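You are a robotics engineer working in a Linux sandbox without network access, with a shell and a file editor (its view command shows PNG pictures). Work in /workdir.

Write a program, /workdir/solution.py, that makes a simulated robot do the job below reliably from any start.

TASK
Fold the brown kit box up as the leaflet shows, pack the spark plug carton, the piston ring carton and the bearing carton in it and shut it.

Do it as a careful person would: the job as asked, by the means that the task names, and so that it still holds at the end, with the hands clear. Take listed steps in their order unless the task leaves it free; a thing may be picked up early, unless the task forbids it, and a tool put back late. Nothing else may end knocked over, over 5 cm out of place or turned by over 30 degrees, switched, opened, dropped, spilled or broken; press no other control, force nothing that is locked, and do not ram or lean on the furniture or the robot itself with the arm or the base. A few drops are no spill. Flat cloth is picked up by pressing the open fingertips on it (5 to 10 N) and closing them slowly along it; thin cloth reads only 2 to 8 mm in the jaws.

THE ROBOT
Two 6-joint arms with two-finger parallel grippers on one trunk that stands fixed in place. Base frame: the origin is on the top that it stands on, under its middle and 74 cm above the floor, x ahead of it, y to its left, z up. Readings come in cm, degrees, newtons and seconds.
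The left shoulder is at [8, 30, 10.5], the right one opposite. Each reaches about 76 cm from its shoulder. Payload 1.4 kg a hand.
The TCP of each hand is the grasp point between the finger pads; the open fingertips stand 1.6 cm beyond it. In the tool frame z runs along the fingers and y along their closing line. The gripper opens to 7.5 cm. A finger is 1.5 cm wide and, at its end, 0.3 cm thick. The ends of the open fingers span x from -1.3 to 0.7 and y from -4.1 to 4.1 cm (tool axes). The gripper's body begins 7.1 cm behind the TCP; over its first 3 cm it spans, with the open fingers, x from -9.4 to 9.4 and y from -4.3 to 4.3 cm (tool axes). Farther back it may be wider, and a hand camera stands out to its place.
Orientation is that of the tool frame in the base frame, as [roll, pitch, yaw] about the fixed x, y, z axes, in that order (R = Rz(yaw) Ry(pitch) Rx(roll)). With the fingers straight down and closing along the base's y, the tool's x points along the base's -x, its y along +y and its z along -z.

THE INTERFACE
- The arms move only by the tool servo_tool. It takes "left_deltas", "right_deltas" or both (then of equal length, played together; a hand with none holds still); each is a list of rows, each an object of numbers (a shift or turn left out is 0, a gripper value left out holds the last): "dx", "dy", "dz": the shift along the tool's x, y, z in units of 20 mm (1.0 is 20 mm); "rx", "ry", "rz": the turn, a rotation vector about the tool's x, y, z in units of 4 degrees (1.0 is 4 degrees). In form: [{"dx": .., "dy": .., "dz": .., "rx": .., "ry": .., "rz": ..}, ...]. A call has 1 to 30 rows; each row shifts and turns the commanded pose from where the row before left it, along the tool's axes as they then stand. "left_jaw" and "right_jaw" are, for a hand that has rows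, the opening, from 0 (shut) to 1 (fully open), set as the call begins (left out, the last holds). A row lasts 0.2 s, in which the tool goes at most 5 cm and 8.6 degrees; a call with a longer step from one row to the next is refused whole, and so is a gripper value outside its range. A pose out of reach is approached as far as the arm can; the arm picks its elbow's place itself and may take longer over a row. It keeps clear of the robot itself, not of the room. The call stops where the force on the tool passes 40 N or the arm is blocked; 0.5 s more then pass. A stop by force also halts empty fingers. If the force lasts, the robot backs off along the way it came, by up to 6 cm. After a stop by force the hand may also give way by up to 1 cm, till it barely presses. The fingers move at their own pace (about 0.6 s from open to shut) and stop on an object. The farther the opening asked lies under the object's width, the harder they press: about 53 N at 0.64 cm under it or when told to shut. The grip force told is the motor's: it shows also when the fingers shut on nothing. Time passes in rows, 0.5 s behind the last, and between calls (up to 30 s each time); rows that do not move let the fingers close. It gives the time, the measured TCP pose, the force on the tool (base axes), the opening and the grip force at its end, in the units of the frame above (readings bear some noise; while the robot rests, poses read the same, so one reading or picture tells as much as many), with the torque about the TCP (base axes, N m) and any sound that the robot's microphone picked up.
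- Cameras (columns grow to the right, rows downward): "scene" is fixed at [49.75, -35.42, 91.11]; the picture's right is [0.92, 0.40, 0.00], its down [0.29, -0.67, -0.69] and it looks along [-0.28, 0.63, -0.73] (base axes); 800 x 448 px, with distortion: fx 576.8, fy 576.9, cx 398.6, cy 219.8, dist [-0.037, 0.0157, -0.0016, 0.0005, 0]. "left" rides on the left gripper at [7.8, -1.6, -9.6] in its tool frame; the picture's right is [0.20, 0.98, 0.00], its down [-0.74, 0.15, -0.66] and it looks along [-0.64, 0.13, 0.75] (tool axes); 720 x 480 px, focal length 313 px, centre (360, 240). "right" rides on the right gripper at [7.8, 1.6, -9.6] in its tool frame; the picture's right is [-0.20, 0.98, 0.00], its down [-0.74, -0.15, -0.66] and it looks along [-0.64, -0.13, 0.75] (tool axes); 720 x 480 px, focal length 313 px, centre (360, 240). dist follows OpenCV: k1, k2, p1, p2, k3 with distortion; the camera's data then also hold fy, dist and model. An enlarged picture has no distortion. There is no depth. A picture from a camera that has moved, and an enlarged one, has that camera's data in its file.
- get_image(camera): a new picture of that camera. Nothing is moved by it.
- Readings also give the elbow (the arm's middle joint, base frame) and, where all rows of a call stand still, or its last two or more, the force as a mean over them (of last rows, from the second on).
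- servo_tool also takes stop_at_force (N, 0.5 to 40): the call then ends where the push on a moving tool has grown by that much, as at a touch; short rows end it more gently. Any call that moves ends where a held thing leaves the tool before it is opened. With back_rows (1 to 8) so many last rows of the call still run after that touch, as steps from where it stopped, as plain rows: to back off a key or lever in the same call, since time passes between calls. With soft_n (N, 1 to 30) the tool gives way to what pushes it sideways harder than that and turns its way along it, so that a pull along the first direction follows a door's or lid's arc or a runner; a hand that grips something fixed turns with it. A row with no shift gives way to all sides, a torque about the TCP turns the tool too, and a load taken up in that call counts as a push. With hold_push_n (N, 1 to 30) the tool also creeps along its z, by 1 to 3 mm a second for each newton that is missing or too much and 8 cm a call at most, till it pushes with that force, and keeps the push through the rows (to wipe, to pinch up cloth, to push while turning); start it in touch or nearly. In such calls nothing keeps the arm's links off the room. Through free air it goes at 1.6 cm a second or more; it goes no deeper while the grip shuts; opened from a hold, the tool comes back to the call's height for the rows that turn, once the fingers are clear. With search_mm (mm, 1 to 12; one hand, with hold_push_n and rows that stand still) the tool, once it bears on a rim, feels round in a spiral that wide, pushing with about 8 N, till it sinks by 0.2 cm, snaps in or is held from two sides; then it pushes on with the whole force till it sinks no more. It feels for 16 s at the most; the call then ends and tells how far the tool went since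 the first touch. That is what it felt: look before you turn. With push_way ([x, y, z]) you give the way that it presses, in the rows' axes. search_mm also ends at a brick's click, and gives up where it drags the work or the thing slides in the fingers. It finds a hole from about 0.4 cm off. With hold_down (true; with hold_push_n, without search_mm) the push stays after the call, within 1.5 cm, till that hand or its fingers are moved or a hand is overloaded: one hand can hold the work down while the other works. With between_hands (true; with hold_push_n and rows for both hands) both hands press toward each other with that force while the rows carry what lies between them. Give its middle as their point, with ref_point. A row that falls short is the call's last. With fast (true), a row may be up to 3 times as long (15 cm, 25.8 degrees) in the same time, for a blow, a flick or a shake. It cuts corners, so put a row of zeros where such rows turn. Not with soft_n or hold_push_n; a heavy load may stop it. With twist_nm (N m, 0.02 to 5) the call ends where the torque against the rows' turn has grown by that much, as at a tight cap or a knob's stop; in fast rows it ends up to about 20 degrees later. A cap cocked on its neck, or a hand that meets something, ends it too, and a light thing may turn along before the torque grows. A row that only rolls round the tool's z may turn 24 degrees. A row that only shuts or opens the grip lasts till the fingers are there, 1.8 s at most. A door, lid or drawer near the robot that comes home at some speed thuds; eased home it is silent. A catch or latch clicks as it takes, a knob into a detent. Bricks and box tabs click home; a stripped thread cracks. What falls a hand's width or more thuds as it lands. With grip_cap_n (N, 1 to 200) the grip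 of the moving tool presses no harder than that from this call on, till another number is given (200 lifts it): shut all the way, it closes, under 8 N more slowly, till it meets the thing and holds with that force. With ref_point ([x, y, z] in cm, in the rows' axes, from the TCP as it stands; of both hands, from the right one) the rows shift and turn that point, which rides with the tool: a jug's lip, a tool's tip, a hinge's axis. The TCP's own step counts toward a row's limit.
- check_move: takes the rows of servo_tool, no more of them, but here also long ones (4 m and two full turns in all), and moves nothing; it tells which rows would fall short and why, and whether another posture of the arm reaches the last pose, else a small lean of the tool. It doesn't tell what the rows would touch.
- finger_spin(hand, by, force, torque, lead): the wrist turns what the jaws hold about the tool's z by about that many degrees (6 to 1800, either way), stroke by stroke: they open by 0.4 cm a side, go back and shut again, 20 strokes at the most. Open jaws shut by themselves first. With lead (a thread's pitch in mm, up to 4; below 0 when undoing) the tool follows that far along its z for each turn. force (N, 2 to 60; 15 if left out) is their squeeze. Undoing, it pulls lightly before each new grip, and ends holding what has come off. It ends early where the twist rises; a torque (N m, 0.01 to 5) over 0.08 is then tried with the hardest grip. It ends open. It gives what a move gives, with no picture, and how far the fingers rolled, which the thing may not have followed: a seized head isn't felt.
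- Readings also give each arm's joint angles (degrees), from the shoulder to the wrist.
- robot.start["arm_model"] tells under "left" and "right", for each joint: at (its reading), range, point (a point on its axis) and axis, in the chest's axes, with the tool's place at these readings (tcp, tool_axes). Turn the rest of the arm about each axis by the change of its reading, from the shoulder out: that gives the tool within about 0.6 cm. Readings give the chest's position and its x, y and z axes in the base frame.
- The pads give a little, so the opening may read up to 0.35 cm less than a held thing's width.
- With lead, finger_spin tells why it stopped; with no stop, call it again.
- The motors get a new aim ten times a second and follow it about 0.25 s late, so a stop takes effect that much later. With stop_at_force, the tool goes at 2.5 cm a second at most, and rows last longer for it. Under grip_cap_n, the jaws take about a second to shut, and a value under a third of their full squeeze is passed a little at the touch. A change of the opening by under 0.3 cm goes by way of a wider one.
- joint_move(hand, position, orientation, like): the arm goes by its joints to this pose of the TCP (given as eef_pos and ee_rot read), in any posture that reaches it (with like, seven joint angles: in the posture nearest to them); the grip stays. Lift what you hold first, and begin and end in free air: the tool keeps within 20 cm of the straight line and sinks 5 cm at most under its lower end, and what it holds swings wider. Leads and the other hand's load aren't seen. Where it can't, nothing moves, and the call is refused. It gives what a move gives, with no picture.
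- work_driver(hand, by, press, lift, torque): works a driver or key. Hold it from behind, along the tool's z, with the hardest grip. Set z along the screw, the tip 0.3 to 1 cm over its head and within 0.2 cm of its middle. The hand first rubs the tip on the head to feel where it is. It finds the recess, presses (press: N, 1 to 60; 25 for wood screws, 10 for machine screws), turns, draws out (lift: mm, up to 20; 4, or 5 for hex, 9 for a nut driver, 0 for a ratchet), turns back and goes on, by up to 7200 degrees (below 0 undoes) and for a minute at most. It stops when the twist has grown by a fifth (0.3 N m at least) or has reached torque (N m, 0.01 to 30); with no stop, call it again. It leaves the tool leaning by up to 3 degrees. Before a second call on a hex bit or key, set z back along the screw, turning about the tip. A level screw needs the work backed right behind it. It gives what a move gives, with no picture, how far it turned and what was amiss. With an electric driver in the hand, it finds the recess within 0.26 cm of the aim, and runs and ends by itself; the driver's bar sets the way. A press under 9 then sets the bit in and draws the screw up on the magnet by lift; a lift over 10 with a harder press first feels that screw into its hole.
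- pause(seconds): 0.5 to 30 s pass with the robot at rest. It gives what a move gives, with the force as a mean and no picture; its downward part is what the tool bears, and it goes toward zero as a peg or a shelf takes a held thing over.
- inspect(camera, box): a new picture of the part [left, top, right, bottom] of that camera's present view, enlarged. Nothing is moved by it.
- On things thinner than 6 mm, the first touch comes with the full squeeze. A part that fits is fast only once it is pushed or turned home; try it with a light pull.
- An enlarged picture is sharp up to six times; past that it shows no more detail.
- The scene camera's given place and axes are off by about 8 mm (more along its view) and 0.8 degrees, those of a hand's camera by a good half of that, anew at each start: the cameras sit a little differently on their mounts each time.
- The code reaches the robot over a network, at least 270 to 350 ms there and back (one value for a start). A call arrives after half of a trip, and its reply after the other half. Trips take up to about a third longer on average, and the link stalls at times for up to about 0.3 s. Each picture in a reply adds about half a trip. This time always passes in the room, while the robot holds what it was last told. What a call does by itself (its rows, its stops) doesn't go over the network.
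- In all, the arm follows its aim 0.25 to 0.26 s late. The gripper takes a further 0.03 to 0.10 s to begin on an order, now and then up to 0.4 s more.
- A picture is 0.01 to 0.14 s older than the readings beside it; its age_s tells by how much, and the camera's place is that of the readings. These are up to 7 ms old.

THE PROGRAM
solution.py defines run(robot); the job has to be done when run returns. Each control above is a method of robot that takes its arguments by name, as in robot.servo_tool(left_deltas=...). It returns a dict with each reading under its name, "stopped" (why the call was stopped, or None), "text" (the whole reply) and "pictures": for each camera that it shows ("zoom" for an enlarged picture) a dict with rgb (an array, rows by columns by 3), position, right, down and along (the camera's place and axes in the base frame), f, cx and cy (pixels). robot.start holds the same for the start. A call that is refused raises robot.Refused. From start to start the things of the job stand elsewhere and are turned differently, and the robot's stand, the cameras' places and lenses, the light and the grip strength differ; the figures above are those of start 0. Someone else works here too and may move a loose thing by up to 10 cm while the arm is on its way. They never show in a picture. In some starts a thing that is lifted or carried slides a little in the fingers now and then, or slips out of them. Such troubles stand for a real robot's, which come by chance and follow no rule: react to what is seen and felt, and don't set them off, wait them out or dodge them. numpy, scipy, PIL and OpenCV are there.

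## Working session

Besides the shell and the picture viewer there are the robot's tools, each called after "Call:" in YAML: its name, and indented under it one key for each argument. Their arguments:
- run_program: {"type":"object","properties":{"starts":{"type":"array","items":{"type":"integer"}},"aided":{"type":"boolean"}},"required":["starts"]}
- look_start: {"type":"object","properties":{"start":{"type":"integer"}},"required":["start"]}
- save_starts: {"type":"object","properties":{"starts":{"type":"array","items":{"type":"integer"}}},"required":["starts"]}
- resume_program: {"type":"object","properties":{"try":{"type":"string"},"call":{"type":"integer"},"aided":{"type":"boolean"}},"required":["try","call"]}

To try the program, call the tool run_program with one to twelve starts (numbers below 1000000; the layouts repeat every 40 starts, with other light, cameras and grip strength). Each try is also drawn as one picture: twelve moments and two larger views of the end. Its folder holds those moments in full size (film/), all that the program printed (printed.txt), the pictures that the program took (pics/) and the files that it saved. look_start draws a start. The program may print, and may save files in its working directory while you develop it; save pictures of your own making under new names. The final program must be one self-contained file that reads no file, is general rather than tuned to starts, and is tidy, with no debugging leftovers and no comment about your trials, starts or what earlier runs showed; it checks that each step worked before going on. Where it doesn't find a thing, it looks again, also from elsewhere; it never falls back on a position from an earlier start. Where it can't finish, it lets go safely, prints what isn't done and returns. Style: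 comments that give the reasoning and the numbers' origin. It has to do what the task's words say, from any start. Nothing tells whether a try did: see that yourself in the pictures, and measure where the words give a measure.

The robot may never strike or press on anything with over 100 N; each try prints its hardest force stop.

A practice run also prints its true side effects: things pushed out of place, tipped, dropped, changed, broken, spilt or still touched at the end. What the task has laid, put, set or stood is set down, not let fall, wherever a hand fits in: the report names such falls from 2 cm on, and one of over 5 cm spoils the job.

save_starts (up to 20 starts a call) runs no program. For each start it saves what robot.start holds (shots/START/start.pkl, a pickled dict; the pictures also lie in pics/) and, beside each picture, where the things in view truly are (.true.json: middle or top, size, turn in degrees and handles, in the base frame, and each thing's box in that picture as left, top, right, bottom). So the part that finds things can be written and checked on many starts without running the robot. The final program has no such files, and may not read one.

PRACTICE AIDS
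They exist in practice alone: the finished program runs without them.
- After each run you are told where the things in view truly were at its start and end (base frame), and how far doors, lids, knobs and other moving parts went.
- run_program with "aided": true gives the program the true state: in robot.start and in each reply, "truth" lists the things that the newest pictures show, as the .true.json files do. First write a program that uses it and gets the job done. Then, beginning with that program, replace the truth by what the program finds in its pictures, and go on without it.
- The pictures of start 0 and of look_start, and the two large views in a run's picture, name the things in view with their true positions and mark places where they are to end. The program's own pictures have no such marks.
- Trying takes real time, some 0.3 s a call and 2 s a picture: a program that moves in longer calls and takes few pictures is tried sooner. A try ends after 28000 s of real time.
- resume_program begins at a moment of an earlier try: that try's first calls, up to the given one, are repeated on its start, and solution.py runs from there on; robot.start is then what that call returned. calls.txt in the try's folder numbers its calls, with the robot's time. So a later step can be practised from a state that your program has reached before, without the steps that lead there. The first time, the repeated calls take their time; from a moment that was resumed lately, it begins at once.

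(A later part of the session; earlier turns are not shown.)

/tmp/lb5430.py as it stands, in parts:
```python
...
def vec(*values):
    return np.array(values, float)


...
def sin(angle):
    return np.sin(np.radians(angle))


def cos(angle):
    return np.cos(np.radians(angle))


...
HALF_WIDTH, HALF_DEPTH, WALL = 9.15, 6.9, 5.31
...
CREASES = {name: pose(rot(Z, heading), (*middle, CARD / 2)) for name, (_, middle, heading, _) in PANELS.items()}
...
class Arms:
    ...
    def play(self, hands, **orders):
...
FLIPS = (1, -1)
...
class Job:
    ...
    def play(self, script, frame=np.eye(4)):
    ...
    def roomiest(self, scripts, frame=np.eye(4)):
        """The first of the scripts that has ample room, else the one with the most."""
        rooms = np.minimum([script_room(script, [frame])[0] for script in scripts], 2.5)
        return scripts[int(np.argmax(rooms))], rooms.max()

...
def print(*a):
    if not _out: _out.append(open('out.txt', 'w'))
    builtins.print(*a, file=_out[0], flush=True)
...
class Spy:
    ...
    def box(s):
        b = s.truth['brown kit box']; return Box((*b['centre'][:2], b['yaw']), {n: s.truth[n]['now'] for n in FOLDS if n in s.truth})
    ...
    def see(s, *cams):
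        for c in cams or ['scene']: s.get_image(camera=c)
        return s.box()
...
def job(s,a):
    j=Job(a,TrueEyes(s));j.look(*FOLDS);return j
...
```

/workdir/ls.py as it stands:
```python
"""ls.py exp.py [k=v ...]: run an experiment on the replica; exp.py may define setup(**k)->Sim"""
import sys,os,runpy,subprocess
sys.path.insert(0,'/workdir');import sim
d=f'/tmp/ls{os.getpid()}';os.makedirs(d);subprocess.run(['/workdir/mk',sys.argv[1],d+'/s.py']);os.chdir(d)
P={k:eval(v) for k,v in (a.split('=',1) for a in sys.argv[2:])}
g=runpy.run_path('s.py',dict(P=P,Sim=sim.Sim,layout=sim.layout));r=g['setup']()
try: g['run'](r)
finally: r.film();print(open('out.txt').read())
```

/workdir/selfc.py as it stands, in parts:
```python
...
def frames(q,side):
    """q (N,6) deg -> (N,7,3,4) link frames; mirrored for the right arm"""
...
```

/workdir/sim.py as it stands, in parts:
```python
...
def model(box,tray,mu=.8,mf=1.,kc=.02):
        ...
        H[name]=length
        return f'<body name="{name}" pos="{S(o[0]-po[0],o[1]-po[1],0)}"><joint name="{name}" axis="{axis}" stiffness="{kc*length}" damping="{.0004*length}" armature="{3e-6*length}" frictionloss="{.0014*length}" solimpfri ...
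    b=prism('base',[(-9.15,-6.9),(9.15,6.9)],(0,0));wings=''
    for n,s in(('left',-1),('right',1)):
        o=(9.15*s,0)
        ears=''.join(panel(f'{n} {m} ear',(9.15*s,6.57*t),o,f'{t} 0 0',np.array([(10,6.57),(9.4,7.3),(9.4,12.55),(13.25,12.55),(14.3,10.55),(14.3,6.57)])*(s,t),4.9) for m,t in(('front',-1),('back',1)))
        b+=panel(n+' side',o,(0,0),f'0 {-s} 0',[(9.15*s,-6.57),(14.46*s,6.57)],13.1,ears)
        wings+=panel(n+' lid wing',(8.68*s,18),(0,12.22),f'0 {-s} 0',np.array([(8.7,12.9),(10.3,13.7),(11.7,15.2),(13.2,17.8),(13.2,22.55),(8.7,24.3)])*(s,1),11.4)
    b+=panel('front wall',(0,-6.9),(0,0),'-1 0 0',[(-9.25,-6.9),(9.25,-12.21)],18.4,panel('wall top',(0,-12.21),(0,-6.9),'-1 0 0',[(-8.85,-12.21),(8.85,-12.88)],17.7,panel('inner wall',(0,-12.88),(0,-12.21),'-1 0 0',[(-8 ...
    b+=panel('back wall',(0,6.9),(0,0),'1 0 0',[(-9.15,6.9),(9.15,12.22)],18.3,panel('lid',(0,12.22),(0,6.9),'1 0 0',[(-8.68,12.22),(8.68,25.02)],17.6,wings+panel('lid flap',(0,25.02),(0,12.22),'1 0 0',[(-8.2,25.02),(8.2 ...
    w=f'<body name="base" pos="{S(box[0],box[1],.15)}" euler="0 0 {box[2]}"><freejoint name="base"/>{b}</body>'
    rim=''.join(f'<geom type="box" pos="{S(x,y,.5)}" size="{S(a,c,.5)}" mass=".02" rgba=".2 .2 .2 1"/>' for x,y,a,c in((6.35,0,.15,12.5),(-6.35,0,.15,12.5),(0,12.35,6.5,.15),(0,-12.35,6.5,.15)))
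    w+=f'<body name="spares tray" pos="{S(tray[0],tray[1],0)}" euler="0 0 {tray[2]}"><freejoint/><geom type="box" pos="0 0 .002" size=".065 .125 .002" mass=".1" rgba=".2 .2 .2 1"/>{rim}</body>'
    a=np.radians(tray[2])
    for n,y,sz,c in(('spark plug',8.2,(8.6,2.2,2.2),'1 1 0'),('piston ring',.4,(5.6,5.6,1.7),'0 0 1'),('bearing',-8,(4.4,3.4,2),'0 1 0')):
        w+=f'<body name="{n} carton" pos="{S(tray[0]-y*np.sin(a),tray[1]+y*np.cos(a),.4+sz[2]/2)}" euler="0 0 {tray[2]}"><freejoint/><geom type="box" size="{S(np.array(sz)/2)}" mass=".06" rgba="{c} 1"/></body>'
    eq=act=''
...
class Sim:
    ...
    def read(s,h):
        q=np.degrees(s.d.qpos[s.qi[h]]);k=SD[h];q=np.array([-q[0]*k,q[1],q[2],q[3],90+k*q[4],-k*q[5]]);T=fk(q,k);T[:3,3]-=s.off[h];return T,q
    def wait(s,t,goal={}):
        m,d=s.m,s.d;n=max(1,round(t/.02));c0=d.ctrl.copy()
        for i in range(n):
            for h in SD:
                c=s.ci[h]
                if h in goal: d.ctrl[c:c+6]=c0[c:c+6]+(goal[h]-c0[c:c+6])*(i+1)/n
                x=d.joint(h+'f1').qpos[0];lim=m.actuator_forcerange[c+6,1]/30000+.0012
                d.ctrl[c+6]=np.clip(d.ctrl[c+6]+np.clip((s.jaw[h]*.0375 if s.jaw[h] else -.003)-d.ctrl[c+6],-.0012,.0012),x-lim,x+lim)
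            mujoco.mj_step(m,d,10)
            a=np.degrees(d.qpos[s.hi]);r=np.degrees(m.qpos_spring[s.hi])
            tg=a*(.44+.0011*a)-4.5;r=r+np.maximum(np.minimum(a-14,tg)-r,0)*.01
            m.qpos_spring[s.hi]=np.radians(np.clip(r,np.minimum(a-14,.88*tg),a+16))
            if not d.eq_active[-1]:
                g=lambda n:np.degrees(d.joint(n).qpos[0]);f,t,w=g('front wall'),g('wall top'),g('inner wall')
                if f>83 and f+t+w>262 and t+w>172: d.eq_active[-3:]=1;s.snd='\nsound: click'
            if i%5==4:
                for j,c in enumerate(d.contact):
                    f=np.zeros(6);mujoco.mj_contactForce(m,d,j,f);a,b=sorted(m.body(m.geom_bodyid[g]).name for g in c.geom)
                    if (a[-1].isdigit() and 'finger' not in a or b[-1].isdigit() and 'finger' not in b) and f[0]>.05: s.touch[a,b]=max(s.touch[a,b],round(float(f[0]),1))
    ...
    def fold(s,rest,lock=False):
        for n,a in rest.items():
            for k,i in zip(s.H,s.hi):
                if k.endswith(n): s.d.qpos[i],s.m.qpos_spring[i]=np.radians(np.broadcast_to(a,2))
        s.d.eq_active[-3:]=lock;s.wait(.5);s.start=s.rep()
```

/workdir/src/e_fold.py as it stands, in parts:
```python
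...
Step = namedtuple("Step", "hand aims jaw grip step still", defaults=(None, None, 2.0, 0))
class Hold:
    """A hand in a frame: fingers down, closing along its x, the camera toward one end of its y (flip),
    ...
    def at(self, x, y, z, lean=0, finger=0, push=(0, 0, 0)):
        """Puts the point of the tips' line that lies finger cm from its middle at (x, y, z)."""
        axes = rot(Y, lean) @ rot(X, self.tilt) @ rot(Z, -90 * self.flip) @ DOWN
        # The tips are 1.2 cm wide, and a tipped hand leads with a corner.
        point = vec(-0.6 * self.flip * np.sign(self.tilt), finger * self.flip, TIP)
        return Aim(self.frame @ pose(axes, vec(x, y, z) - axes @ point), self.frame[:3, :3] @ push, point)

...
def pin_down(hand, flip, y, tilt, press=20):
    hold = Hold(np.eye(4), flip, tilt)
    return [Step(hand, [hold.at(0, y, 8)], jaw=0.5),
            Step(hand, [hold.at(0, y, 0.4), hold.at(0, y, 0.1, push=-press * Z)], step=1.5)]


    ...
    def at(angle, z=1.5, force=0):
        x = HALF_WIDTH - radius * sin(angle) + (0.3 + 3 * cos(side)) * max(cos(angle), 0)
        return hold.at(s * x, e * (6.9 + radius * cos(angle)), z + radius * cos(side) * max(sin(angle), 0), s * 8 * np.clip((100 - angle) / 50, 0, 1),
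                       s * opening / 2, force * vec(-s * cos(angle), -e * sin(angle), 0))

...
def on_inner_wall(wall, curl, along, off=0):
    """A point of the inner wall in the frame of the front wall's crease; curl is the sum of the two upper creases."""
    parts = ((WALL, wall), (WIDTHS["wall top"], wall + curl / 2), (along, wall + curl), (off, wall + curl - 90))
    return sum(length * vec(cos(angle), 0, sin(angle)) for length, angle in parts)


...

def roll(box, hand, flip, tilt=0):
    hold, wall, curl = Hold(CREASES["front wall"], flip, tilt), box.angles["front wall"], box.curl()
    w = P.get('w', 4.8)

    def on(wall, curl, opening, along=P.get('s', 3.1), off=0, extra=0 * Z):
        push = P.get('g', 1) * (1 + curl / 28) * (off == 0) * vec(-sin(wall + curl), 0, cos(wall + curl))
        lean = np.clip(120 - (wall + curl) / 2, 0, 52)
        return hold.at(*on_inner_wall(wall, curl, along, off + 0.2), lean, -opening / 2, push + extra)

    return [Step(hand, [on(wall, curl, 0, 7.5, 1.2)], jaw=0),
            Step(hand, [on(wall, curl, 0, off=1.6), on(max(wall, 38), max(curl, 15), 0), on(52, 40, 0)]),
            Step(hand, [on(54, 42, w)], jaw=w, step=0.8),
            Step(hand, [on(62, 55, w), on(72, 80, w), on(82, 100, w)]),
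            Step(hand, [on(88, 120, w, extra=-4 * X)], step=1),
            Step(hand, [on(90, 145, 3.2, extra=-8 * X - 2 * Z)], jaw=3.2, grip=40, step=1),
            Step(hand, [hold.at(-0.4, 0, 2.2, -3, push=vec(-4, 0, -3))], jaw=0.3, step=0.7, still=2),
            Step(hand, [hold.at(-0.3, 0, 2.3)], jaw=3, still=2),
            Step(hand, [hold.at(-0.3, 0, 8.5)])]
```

```bash
cd /workdir; ./pr | cut -c1-200; tail -1 $(ls -d runs/* | tail -1)/calls.txt
```

```text
3 look | [24.5,-5.8,0.1] 2.0  lfe=84 lbe=82 iw=24 rs=90 fw=8 wt=6 ls=89 rbe=83 rfe=86 
8 st r c[0.2,-9.6,8.0] r[0.2,-10.3,8.1] F[-1.5,-2.7,-2.7] o0.23 | [24.5,-5.8,0.8] 1.0 5 iw=34 wt=12 bw=6 lbe=82 fw=50 rbe=83 rfe=87 lfe=85 ls=87 rs=90 
10 st r c[0.0,-14.0,5.2] r[0.0,-13.6,5.5] F[-0.3,5.5,-3.4] o0.23 | [24.5,-5.8,0.7] 2.0 5 iw=15 wt=4 bw=5 lbe=82 fw=25 rbe=83 rfe=87 ls=87 lfe=85 rs=90 
12 st r c[0.0,-13.9,5.2] r[0.0,-13.4,5.4] F[-0.6,0.7,-0.0] o3.02 | [24.5,-5.9,0.1] 2.0  iw=20 wt=7 lbe=82 fw=24 rbe=83 rfe=86 ls=87 lfe=85 rs=90 
14 st r c[0.0,-16.9,8.8] r[0.1,-16.9,9.1] F[-0.7,1.0,-0.4] o3.02 | [24.5,-5.9,0.1] 2.0  lbe=82 iw=20 rbe=83 wt=7 ls=87 rs=90 fw=24 lfe=85 rfe=86 
16 st r c[0.0,-17.3,8.5] r[0.1,-17.4,8.8] F[-0.5,-0.4,-0.2] o0.7 | [24.5,-5.9,0.1] 2.0  lbe=82 iw=20 rbe=83 wt=7 ls=87 rs=90 fw=24 lfe=85 rfe=86 
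18 st r c[-0.1,-9.9,8.5] r[0.2,-10.4,8.4] F[1.3,-1.3,-0.2] o0.0 | [24.5,-5.9,0.1] 2.0  iw=32 wt=11 lbe=82 rbe=83 fw=54 rfe=87 ls=87 lfe=85 rs=89 
20 st r c[-0.1,-11.1,6.6] r[0.1,-11.4,6.7] F[-0.6,-0.5,2.0] o4.84 | [24.5,-5.9,0.1] 2.0  iw=38 wt=13 lbe=82 fw=54 rbe=83 rfe=87 lfe=85 ls=86 rs=89 
22 st r c[-0.2,-7.1,3.7] r[0.3,-6.4,4.9] F[-1.1,-0.5,3.3] o4.84 | [24.5,-5.9,0.1] 2.0  wt=21 iw=79 fw=80 lbe=82 rfe=89 rbe=83 lfe=88 ls=86 rs=89 
24 st r c[0.0,-6.1,3.2] r[0.3,-5.7,4.1] F[-0.8,-2.0,2.7] o4.84 | [24.5,-5.9,0.1] 2.0  wt=20 iw=91 fw=90 lbe=82 rfe=90 rbe=83 lfe=90 ls=86 rs=89 
26 st r c[0.5,-4.8,2.5] r[0.3,-5.7,3.3] F[-1.2,-3.8,3.4] o3.04 | [24.5,-5.9,0.1] 2.0  iw=120 wt=18 fw=90 lbe=82 rfe=90 lfe=90 rbe=83 ls=86 rs=89 
28 st r c[0.8,-4.3,2.1] r[0.3,-6.4,3.2] F[-0.7,-6.8,6.3] o1.55 | [24.5,-5.8,0.1] 2.0  wt=40 iw=126 fw=90 lbe=82 rfe=90 lfe=90 rbe=83 ls=87 rs=89 
30 st r c[0.0,-6.6,2.4] r[0.5,-6.2,3.1] F[1.9,2.8,1.1] o3.04 | [24.5,-5.8,0.1] 2.0  iw=112 wt=31 fw=88 lbe=82 rfe=90 lfe=89 rbe=83 ls=87 rs=89 
32 st r c[0.0,-6.6,8.6] r[0.2,-6.9,9.0] F[-0.6,-0.8,-1.2] o3.02 | [24.5,-5.8,0.1] 2.0  iw=70 lbe=82 wt=20 rbe=83 fw=50 rfe=86 lfe=85 ls=87 rs=89 
33 look | [24.5,-5.8,0.1] 2.0  lfe=85 lbe=82 iw=70 rs=89 fw=50 wt=20 ls=87 rbe=83 rfe=86 
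clock 470.6
231 471.8 s inspect
```

```bash
cd /workdir
python3 - <<'E'
s=open('sim.py').read()
s=s.replace("(8.55,-17.95),(-8.55,-17.95)],17.7)","(8.55,-17.95),(-8.55,-17.95)],7.)").replace("if f>83 and f+t+w>262 and t+w>172","if f>83 and f+t+w>264 and t>75")
open('sim.py','w').write(s)
s=open('src/e_fold.py').read()
a=s.index('def roll(')
s=s[:a]+'''def roll(box, hand, flip, tilt=0):
    hold, wall, curl = Hold(CREASES["front wall"], flip, tilt), box.angles["front wall"], box.curl()
    w, steep, deep = P.get('w', 4.8), P.get('steep', 56), P.get('d', 1.9)

    def on(wall, curl, opening, along=P.get('s', 2.4), off=0):
        push = (off == 0) * (1.5 * vec(-sin(wall + curl), 0, cos(wall + curl)) - wall / 40 * X)
        return hold.at(*on_inner_wall(wall, curl, along, off + 0.2), steep, -opening / 2, push)

    def over(lean, push=vec(-P.get('h', 6), 0, -P.get('v', 28))):
        opening = min(w, (1 + deep * sin(lean)) / cos(lean))
        return hold.at(-0.8 - deep * sin(lean), 0, WALL + 0.2 - deep * cos(lean), lean, -opening / 2, push)

    return [Step(hand, [on(wall, curl, 0, 7.5, 1.2)], jaw=0),
            Step(hand, [on(wall, curl, 0, off=1.6), on(max(wall, 38), max(curl, 20), 0), on(55, 50, 0)]),
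            Step(hand, [on(57, 52, w)], jaw=w, step=0.8),
            Step(hand, [on(70, 65, w), on(82, 80, w), on(88, 100, w)], step=1.5),
            Step(hand, [over(steep)], step=1, still=6),
            Step(hand, [over(lean) for lean in np.linspace(steep, 20, 4)], jaw=0, grip=P.get('n', 20), step=1),
            Step(hand, [over(lean) for lean in np.linspace(10, -5, 2)], step=1, still=3),
            Step(hand, [over(0, 0 * Z)]),
            Step(hand, [], jaw=3, still=1),
            Step(hand, [hold.at(-0.3, 0, 8.5)])]
'''
s=s.replace('wall + curl / 2), (along','wall + curl / 4), (along')
open('src/e_fold.py','w').write(s)
E
cat > x/roll.py <<'E'
def setup():
    r=Sim((26,-4,3),(30,60,0),err=P.get('err',0),seed=P.get('seed',0),mu=P.get('mu',.8),kc=P.get('kc',.02));r.fold({'side':(88,84),'ear':(84,80),'front wall':(26,22),'wall top':(5,2),'inner wall':(20,16)});return r
def exp(s,a):
    j=job(s,a);j.eyes.verbose=1;j.eyes.view=dict(az=-4,el=10,at=(0,-8,5),dist=38,c=1);b=j.box.at((0,0,0))
    sc,room=j.roomiest([pin_down('left',f,4,-35,25)+roll(b,'right',f2) for f in FLIPS for f2 in FLIPS],j.box.frame);print(room);j.play(sc,j.box.frame)
    b=s.see();print('RES',*['ok'] if 'click' in a.heard else ['%.0f'%b.angles[n] for n in('front wall','wall top','inner wall','left side')])
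    if s.local: del s.r.frames[:4]
E
python3 ls.py x/roll.py | ./fl
```

```text
1 look | [26.0,-4.0,0.1] 3  rs=88 ls=88 lfe=84 wt=5 rfe=84 iw=20 fw=25 
2.5
2  r[-0.1,3.5,8.5] F[3.3,-3.7,2.8] o0.5 | [26.0,-4.0,0.1] 3  lfe=84 ls=88 rfe=84 rs=88 iw=20 wt=5 fw=25 {}
3  r[-0.4,3.9,0.6] F[1.1,-0.2,32.2] o0.5 | [26.0,-4.0,0.1] 3  lfe=84 ls=88 rfe=84 rs=88 iw=20 wt=5 fw=25 {}
4  r[-0.1,-18.2,7.8] F[1.5,0.4,3.3] o-0.02 | [26.0,-4.0,0.1] 3  lfe=84 ls=88 rfe=84 rs=88 iw=20 wt=5 fw=25 {}
5  r[-0.3,-9.9,7.4] F[4.9,-8.4,0.8] o-0.02 | [26.1,-4.0,0.1] 3  lfe=86 ls=86 rfe=86 rs=86 iw=40 wt=12 fw=54 {fw/lfe: 0.3, iw/A: 2.6}
6  r[-0.3,-10.7,5.6] F[0.2,-1.2,4.5] o4.8 | [26.0,-4.0,0.1] 3  lfe=85 ls=86 rfe=85 rs=86 iw=48 wt=14 fw=53 {iw/A: 2.7}
7  r[-0.2,-6.1,4.5] F[2.1,-11.9,9.8] o4.83 | [26.0,-4.0,0.1] 3  lfe=89 ls=86 rfe=89 rs=85 iw=68 wt=25 fw=81 {fw/lfe: 0.4, fw/rfe: 0.3, fw/B: 9.4, iw/A: 3.4}
8  r[-0.3,-5.7,3.0] F[0.3,-7.9,34.7] o4.94 | [26.0,-4.0,0.1] 4  lfe=95 ls=86 rfe=94 rs=85 iw=92 wt=24 fw=86 {iw/lfe: 35.4, iw/rfe: 17.6, fw/B: 6.9, iw/A: 23.4}
9  r[-0.3,-6.1,2.0] F[-3.3,0.5,18.1] o1.88 | [25.9,-4.0,0.1] 4  lfe=90 ls=89 rfe=90 rs=88 iw=111 wt=52 fw=89 {fw/lfe: 4.5, iw/lfe: 12.5, fw/rfe: 5.9, iw/rfe: 9.3, fw/B: 17.8, A/wt: 14.4, iw/A: 7.4}
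10  r[-0.4,-6.8,1.2] F[-4.3,-10.3,10.9] o1.2 | [25.8,-3.9,0.1] 4  lfe=90 ls=89 rfe=90 rs=88 iw=127 wt=52 fw=90 {fw/lfe: 15.4, iw/lfe: 23.8, fw/rfe: 4.7, rfe/wt: 38.6, iw/rfe: 38.0, fw/B: 23.1, iw/A: 13.2}
11  r[-0.3,-6.5,2.2] F[1.8,6.6,-11.5] o0.88 | [25.8,-4.2,0.5] 3 3 lfe=90 ls=89 rfe=90 rs=88 iw=129 wt=49 fw=90 bw=3 {fw/lfe: 18.9, iw/lfe: 28.2, fw/rfe: 13.9, rfe/wt: 9.9, iw/rfe: 37.1, fw/B: 18.4, iw/A: 21.7}
12  r[-0.2,-5.8,3.6] F[-2.7,1.0,-4.5] o3.06 | [25.8,-4.3,0.1] 3  lfe=90 ls=89 rfe=89 rs=88 iw=102 wt=37 fw=86 {fw/rfe: 3.1, iw/rfe: 6.5, fw/B: 4.3, iw/A: 4.0}
13  r[0.5,-6.4,8.8] F[-1.1,-1.0,-2.9] o3.0 | [25.8,-4.2,0.1] 3  lfe=86 ls=88 rfe=86 rs=88 iw=71 wt=25 fw=47 {}
RES 47 25 71 88
clock 27.919999999995404
```

```bash
cd /workdir && python3 - <<'E'
s=open('src/e_fold.py').read()
a=s.index('def roll(')
s=s[:a]+'''def roll(box, hand, flip, tilt=0):
    hold, wall, curl = Hold(CREASES["front wall"], flip, tilt), box.angles["front wall"], box.curl()
    w, steep, deep = P.get('w', 4.8), P.get('steep', 40), P.get('d', 1.9)

    def on(wall, curl, opening, along=P.get('s', 3.0), off=0, extra=0 * Z):
        push = (1 + curl / 50) * (off == 0) * vec(-sin(wall + curl), 0, cos(wall + curl))
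        lean = np.clip(120 - (wall + curl) / 2, 0, 52)
        return hold.at(*on_inner_wall(wall, curl, along, off + 0.2), lean, -opening / 2, push + extra)

    opening = (P.get('o', 1) + deep * sin(steep)) / cos(steep)
    def over(push):
        return hold.at(-0.7 - deep * sin(steep), 0, WALL + 0.5 - deep * cos(steep), steep, -opening / 2, push)

    clamp = Step(hand, [hold.at(-0.4, 0, 2.6, -3, push=vec(-4, 0, -5))], jaw=0, grip=40, step=1, still=2)
    return [Step(hand, [on(wall, curl, 0, 7.5, 1.2)], jaw=0),
            Step(hand, [on(wall, curl, 0, off=1.6), on(max(wall, 38), max(curl, 15), 0), on(max(wall, 52), max(curl, 40), 0)]),
            Step(hand, [on(max(wall, 54), max(curl, 42), w)], jaw=w, step=0.8),
            Step(hand, [on(62, max(curl, 55), w), on(72, max(curl, 80), w), on(82, 100, w), on(88, 120, w, extra=-4 * X)], step=1.5),
            Step(hand, [on(90, 145, 3.2, extra=-8 * X - 2 * Z)], jaw=3.2, grip=40, step=1),
            clamp] + P.get('n', 2) * [
            Step(hand, [over(-6 * X)], jaw=opening),
            Step(hand, [over(vec(-P.get('h', 8), 0, -P.get('v', 28)))], step=1, still=8),
            Step(hand, [over(-6 * X - 3 * Z), hold.at(-1, 0, 2.8, 15, push=-5 * X)]), clamp] + [
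            Step(hand, [hold.at(-0.3, 0, 2.6)], jaw=3, still=2),
            Step(hand, [hold.at(-0.3, 0, 8.5)])]
'''
open('src/e_fold.py','w').write(s)
E
python3 ls.py x/roll.py | ./fl | tail -17
```

```text
6  r[-0.2,-11.6,6.2] F[0.2,-0.5,4.4] o4.8 | [26.0,-4.0,0.1] 3  lfe=84 ls=86 rfe=84 rs=86 iw=48 wt=13 fw=46 {iw/A: 2.2}
7  r[-0.2,-5.9,4.8] F[-4.6,-7.0,4.8] o4.8 | [26.1,-4.0,0.1] 3  lfe=110 ls=87 rfe=88 rs=86 iw=84 wt=28 fw=75 {iw/lfe: 6.0, fw/rfe: 0.4, iw/A: 6.3}
8  r[-0.3,-5.0,4.9] F[-5.0,-14.1,7.9] o3.92 | [26.1,-4.0,0.1] 4  lfe=128 ls=91 rfe=91 rs=86 iw=100 wt=5 fw=91 {fw/lfe: 1.8, iw/lfe: 65.6, back wall/left back ear: 13.6, fw/rfe: 9.0, fw/B: 38.5, iw/A: 53.9}
9  r[-0.2,-5.0,5.1] F[-3.9,-14.5,15.0] o3.95 | [26.2,-3.9,0.1] 3  lfe=132 ls=91 rfe=97 rs=86 iw=95 wt=9 fw=91 {fw/lfe: 10.8, iw/lfe: 75.2, back wall/left back ear: 2.9, fw/rfe: 12.7, fw/B: 40.8, iw/A: 62.8}
10  r[-0.2,-6.1,4.9] F[2.2,-8.4,9.7] o2.99 | [26.2,-3.9,0.1] 3  lfe=89 ls=86 rfe=89 rs=86 iw=84 wt=21 fw=86 {fw/lfe: 0.4, fw/rfe: 0.4, fw/B: 13.5, iw/A: 3.9}
11  r[-0.4,-5.9,2.3] F[-0.2,3.0,23.2] o3.16 | [26.1,-3.9,0.1] 3  lfe=89 ls=88 rfe=89 rs=88 iw=110 wt=34 fw=87 {fw/lfe: 5.6, iw/lfe: 18.3, fw/rfe: 6.7, iw/rfe: 22.2, fw/B: 9.9, iw/A: 13.4}
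12  r[-0.4,-5.7,2.5] F[-4.6,-8.5,-4.0] o2.96 | [26.2,-4.1,0.1] 3  lfe=90 ls=89 rfe=90 rs=89 iw=114 wt=32 fw=88 {fw/lfe: 0.9, iw/lfe: 1.1, fw/rfe: 0.9, iw/rfe: 0.9, fw/B: 6.0, iw/A: 3.3}
13  r[-0.5,-6.5,2.5] F[-1.5,-9.0,3.0] o0.74 | [26.4,-3.9,0.3] 4 1 lfe=90 ls=90 rfe=90 rs=90 iw=136 wt=43 fw=91 {fw/lfe: 84.4, iw/lfe: 82.7, fw/rfe: 86.6, iw/rfe: 83.4, fw/B: 36.1, iw/A: 29.4}
14  r[-0.5,-6.1,3.3] F[4.6,-0.6,-1.6] o2.99 | [26.4,-3.8,0.1] 4  lfe=90 ls=90 rfe=90 rs=90 iw=107 wt=30 fw=86 {fw/lfe: 0.5, iw/lfe: 2.3, iw/rfe: 2.4, fw/B: 8.0, iw/A: 4.7}
15  r[-0.5,-5.8,2.3] F[-0.2,5.3,23.2] o3.16 | [26.3,-3.8,0.1] 3  lfe=90 ls=90 rfe=90 rs=90 iw=127 wt=17 fw=88 {fw/lfe: 0.9, iw/lfe: 27.1, fw/rfe: 1.3, iw/rfe: 29.1, fw/B: 18.5, iw/A: 19.7}
16  r[-0.5,-5.7,2.6] F[-4.8,-8.1,-4.2] o2.96 | [26.3,-3.9,0.1] 3  lfe=90 ls=90 rfe=90 rs=90 iw=115 wt=30 fw=88 {iw/lfe: 1.2, fw/rfe: 0.5, iw/rfe: 1.4, fw/B: 6.0, iw/A: 3.0}
17  r[-0.5,-6.6,2.6] F[-3.8,-9.9,2.6] o0.78 | [26.3,-3.8,0.3] 3 1 lfe=90 ls=91 rfe=90 rs=90 iw=136 wt=42 fw=91 {fw/lfe: 96.0, iw/lfe: 90.2, fw/rfe: 98.9, iw/rfe: 99.6, fw/B: 43.1, iw/A: 35.1}
18  r[-0.5,-5.7,2.9] F[2.7,6.8,0.5] o3.04 | [26.3,-3.9,0.1] 3  lfe=90 ls=91 rfe=90 rs=90 iw=110 wt=34 fw=87 {fw/lfe: 0.5, iw/lfe: 2.7, fw/rfe: 0.6, iw/rfe: 3.2, fw/B: 2.2, iw/A: 3.6}
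19  r[0.2,-6.9,8.8] F[-1.3,-1.0,-2.5] o3.0 | [26.3,-3.8,0.1] 3  lfe=86 ls=88 rfe=86 rs=88 iw=78 wt=20 fw=47 {}
RES 47 20 78 88
clock 41.48000000000473
```

```bash
cd /workdir && ls && ls src x runs && wc -l src/*.py *.py x/*.py
```

```text
dry.py
e1.py
e2.py
e3.py
fl
kfit.py
kin.py
lb.py
lg.py
lib0.py
ls.py
mk
mont.py
old
pics
plan.py
pnp.py
pr
rect0.py
runs
selfc.py
selffit.py
shots
sim.py
solution.py
spheres.npy
src
st.py
start0
t1.py
t2.py
top.py
v
x
runs:
003_start4
004_start17
005_start4
006_start17
007_start17
008_start13
009_start15
010_start15
011_start15
012_start15
013_start15
014_start15
015_start15
016_start15
017_start15
018_start15
019_start15
020_start15
021_start15
022_start15
023_start15
024_start15
025_start15
026_start15
027_start15
028_start15
029_start15
030_start15
031_start15
032_start15
033_start15
034_start15
035_start15
036_start15
037_start15
038_start15

src:
a_arm.py
b_box.py
c_rig.py
dev.py
e_fold.py
f_job.py

x:
ear.py
lib.py
r1.py
r2.py
r3.py
r4.py
r5.py
r6.py
r7.py
r8.py
r9.py
roll.py
scoop.py
side.py
tip.py
   193 src/a_arm.py
    72 src/b_box.py
   127 src/c_rig.py
    53 src/dev.py
   207 src/e_fold.py
   138 src/f_job.py
    30 dry.py
    18 e1.py
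    22 e2.py
    40 e3.py
    33 kfit.py
    21 kin.py
    15 lb.py
    13 lg.py
   104 lib0.py
     8 ls.py
    12 mont.py
    19 plan.py
    55 pnp.py
    11 rect0.py
    14 selfc.py
    48 selffit.py
   140 sim.py
   808 solution.py
    35 st.py
    24 t1.py
    26 t2.py
    14 top.py
     6 x/ear.py
    17 x/lib.py
     8 x/r1.py
     5 x/r2.py
     7 x/r3.py
    12 x/r4.py
     7 x/r5.py
    14 x/r6.py
     7 x/r7.py
    18 x/r8.py
     8 x/r9.py
     7 x/roll.py
    20 x/scoop.py
    20 x/side.py
     9 x/tip.py
  2465 total
```

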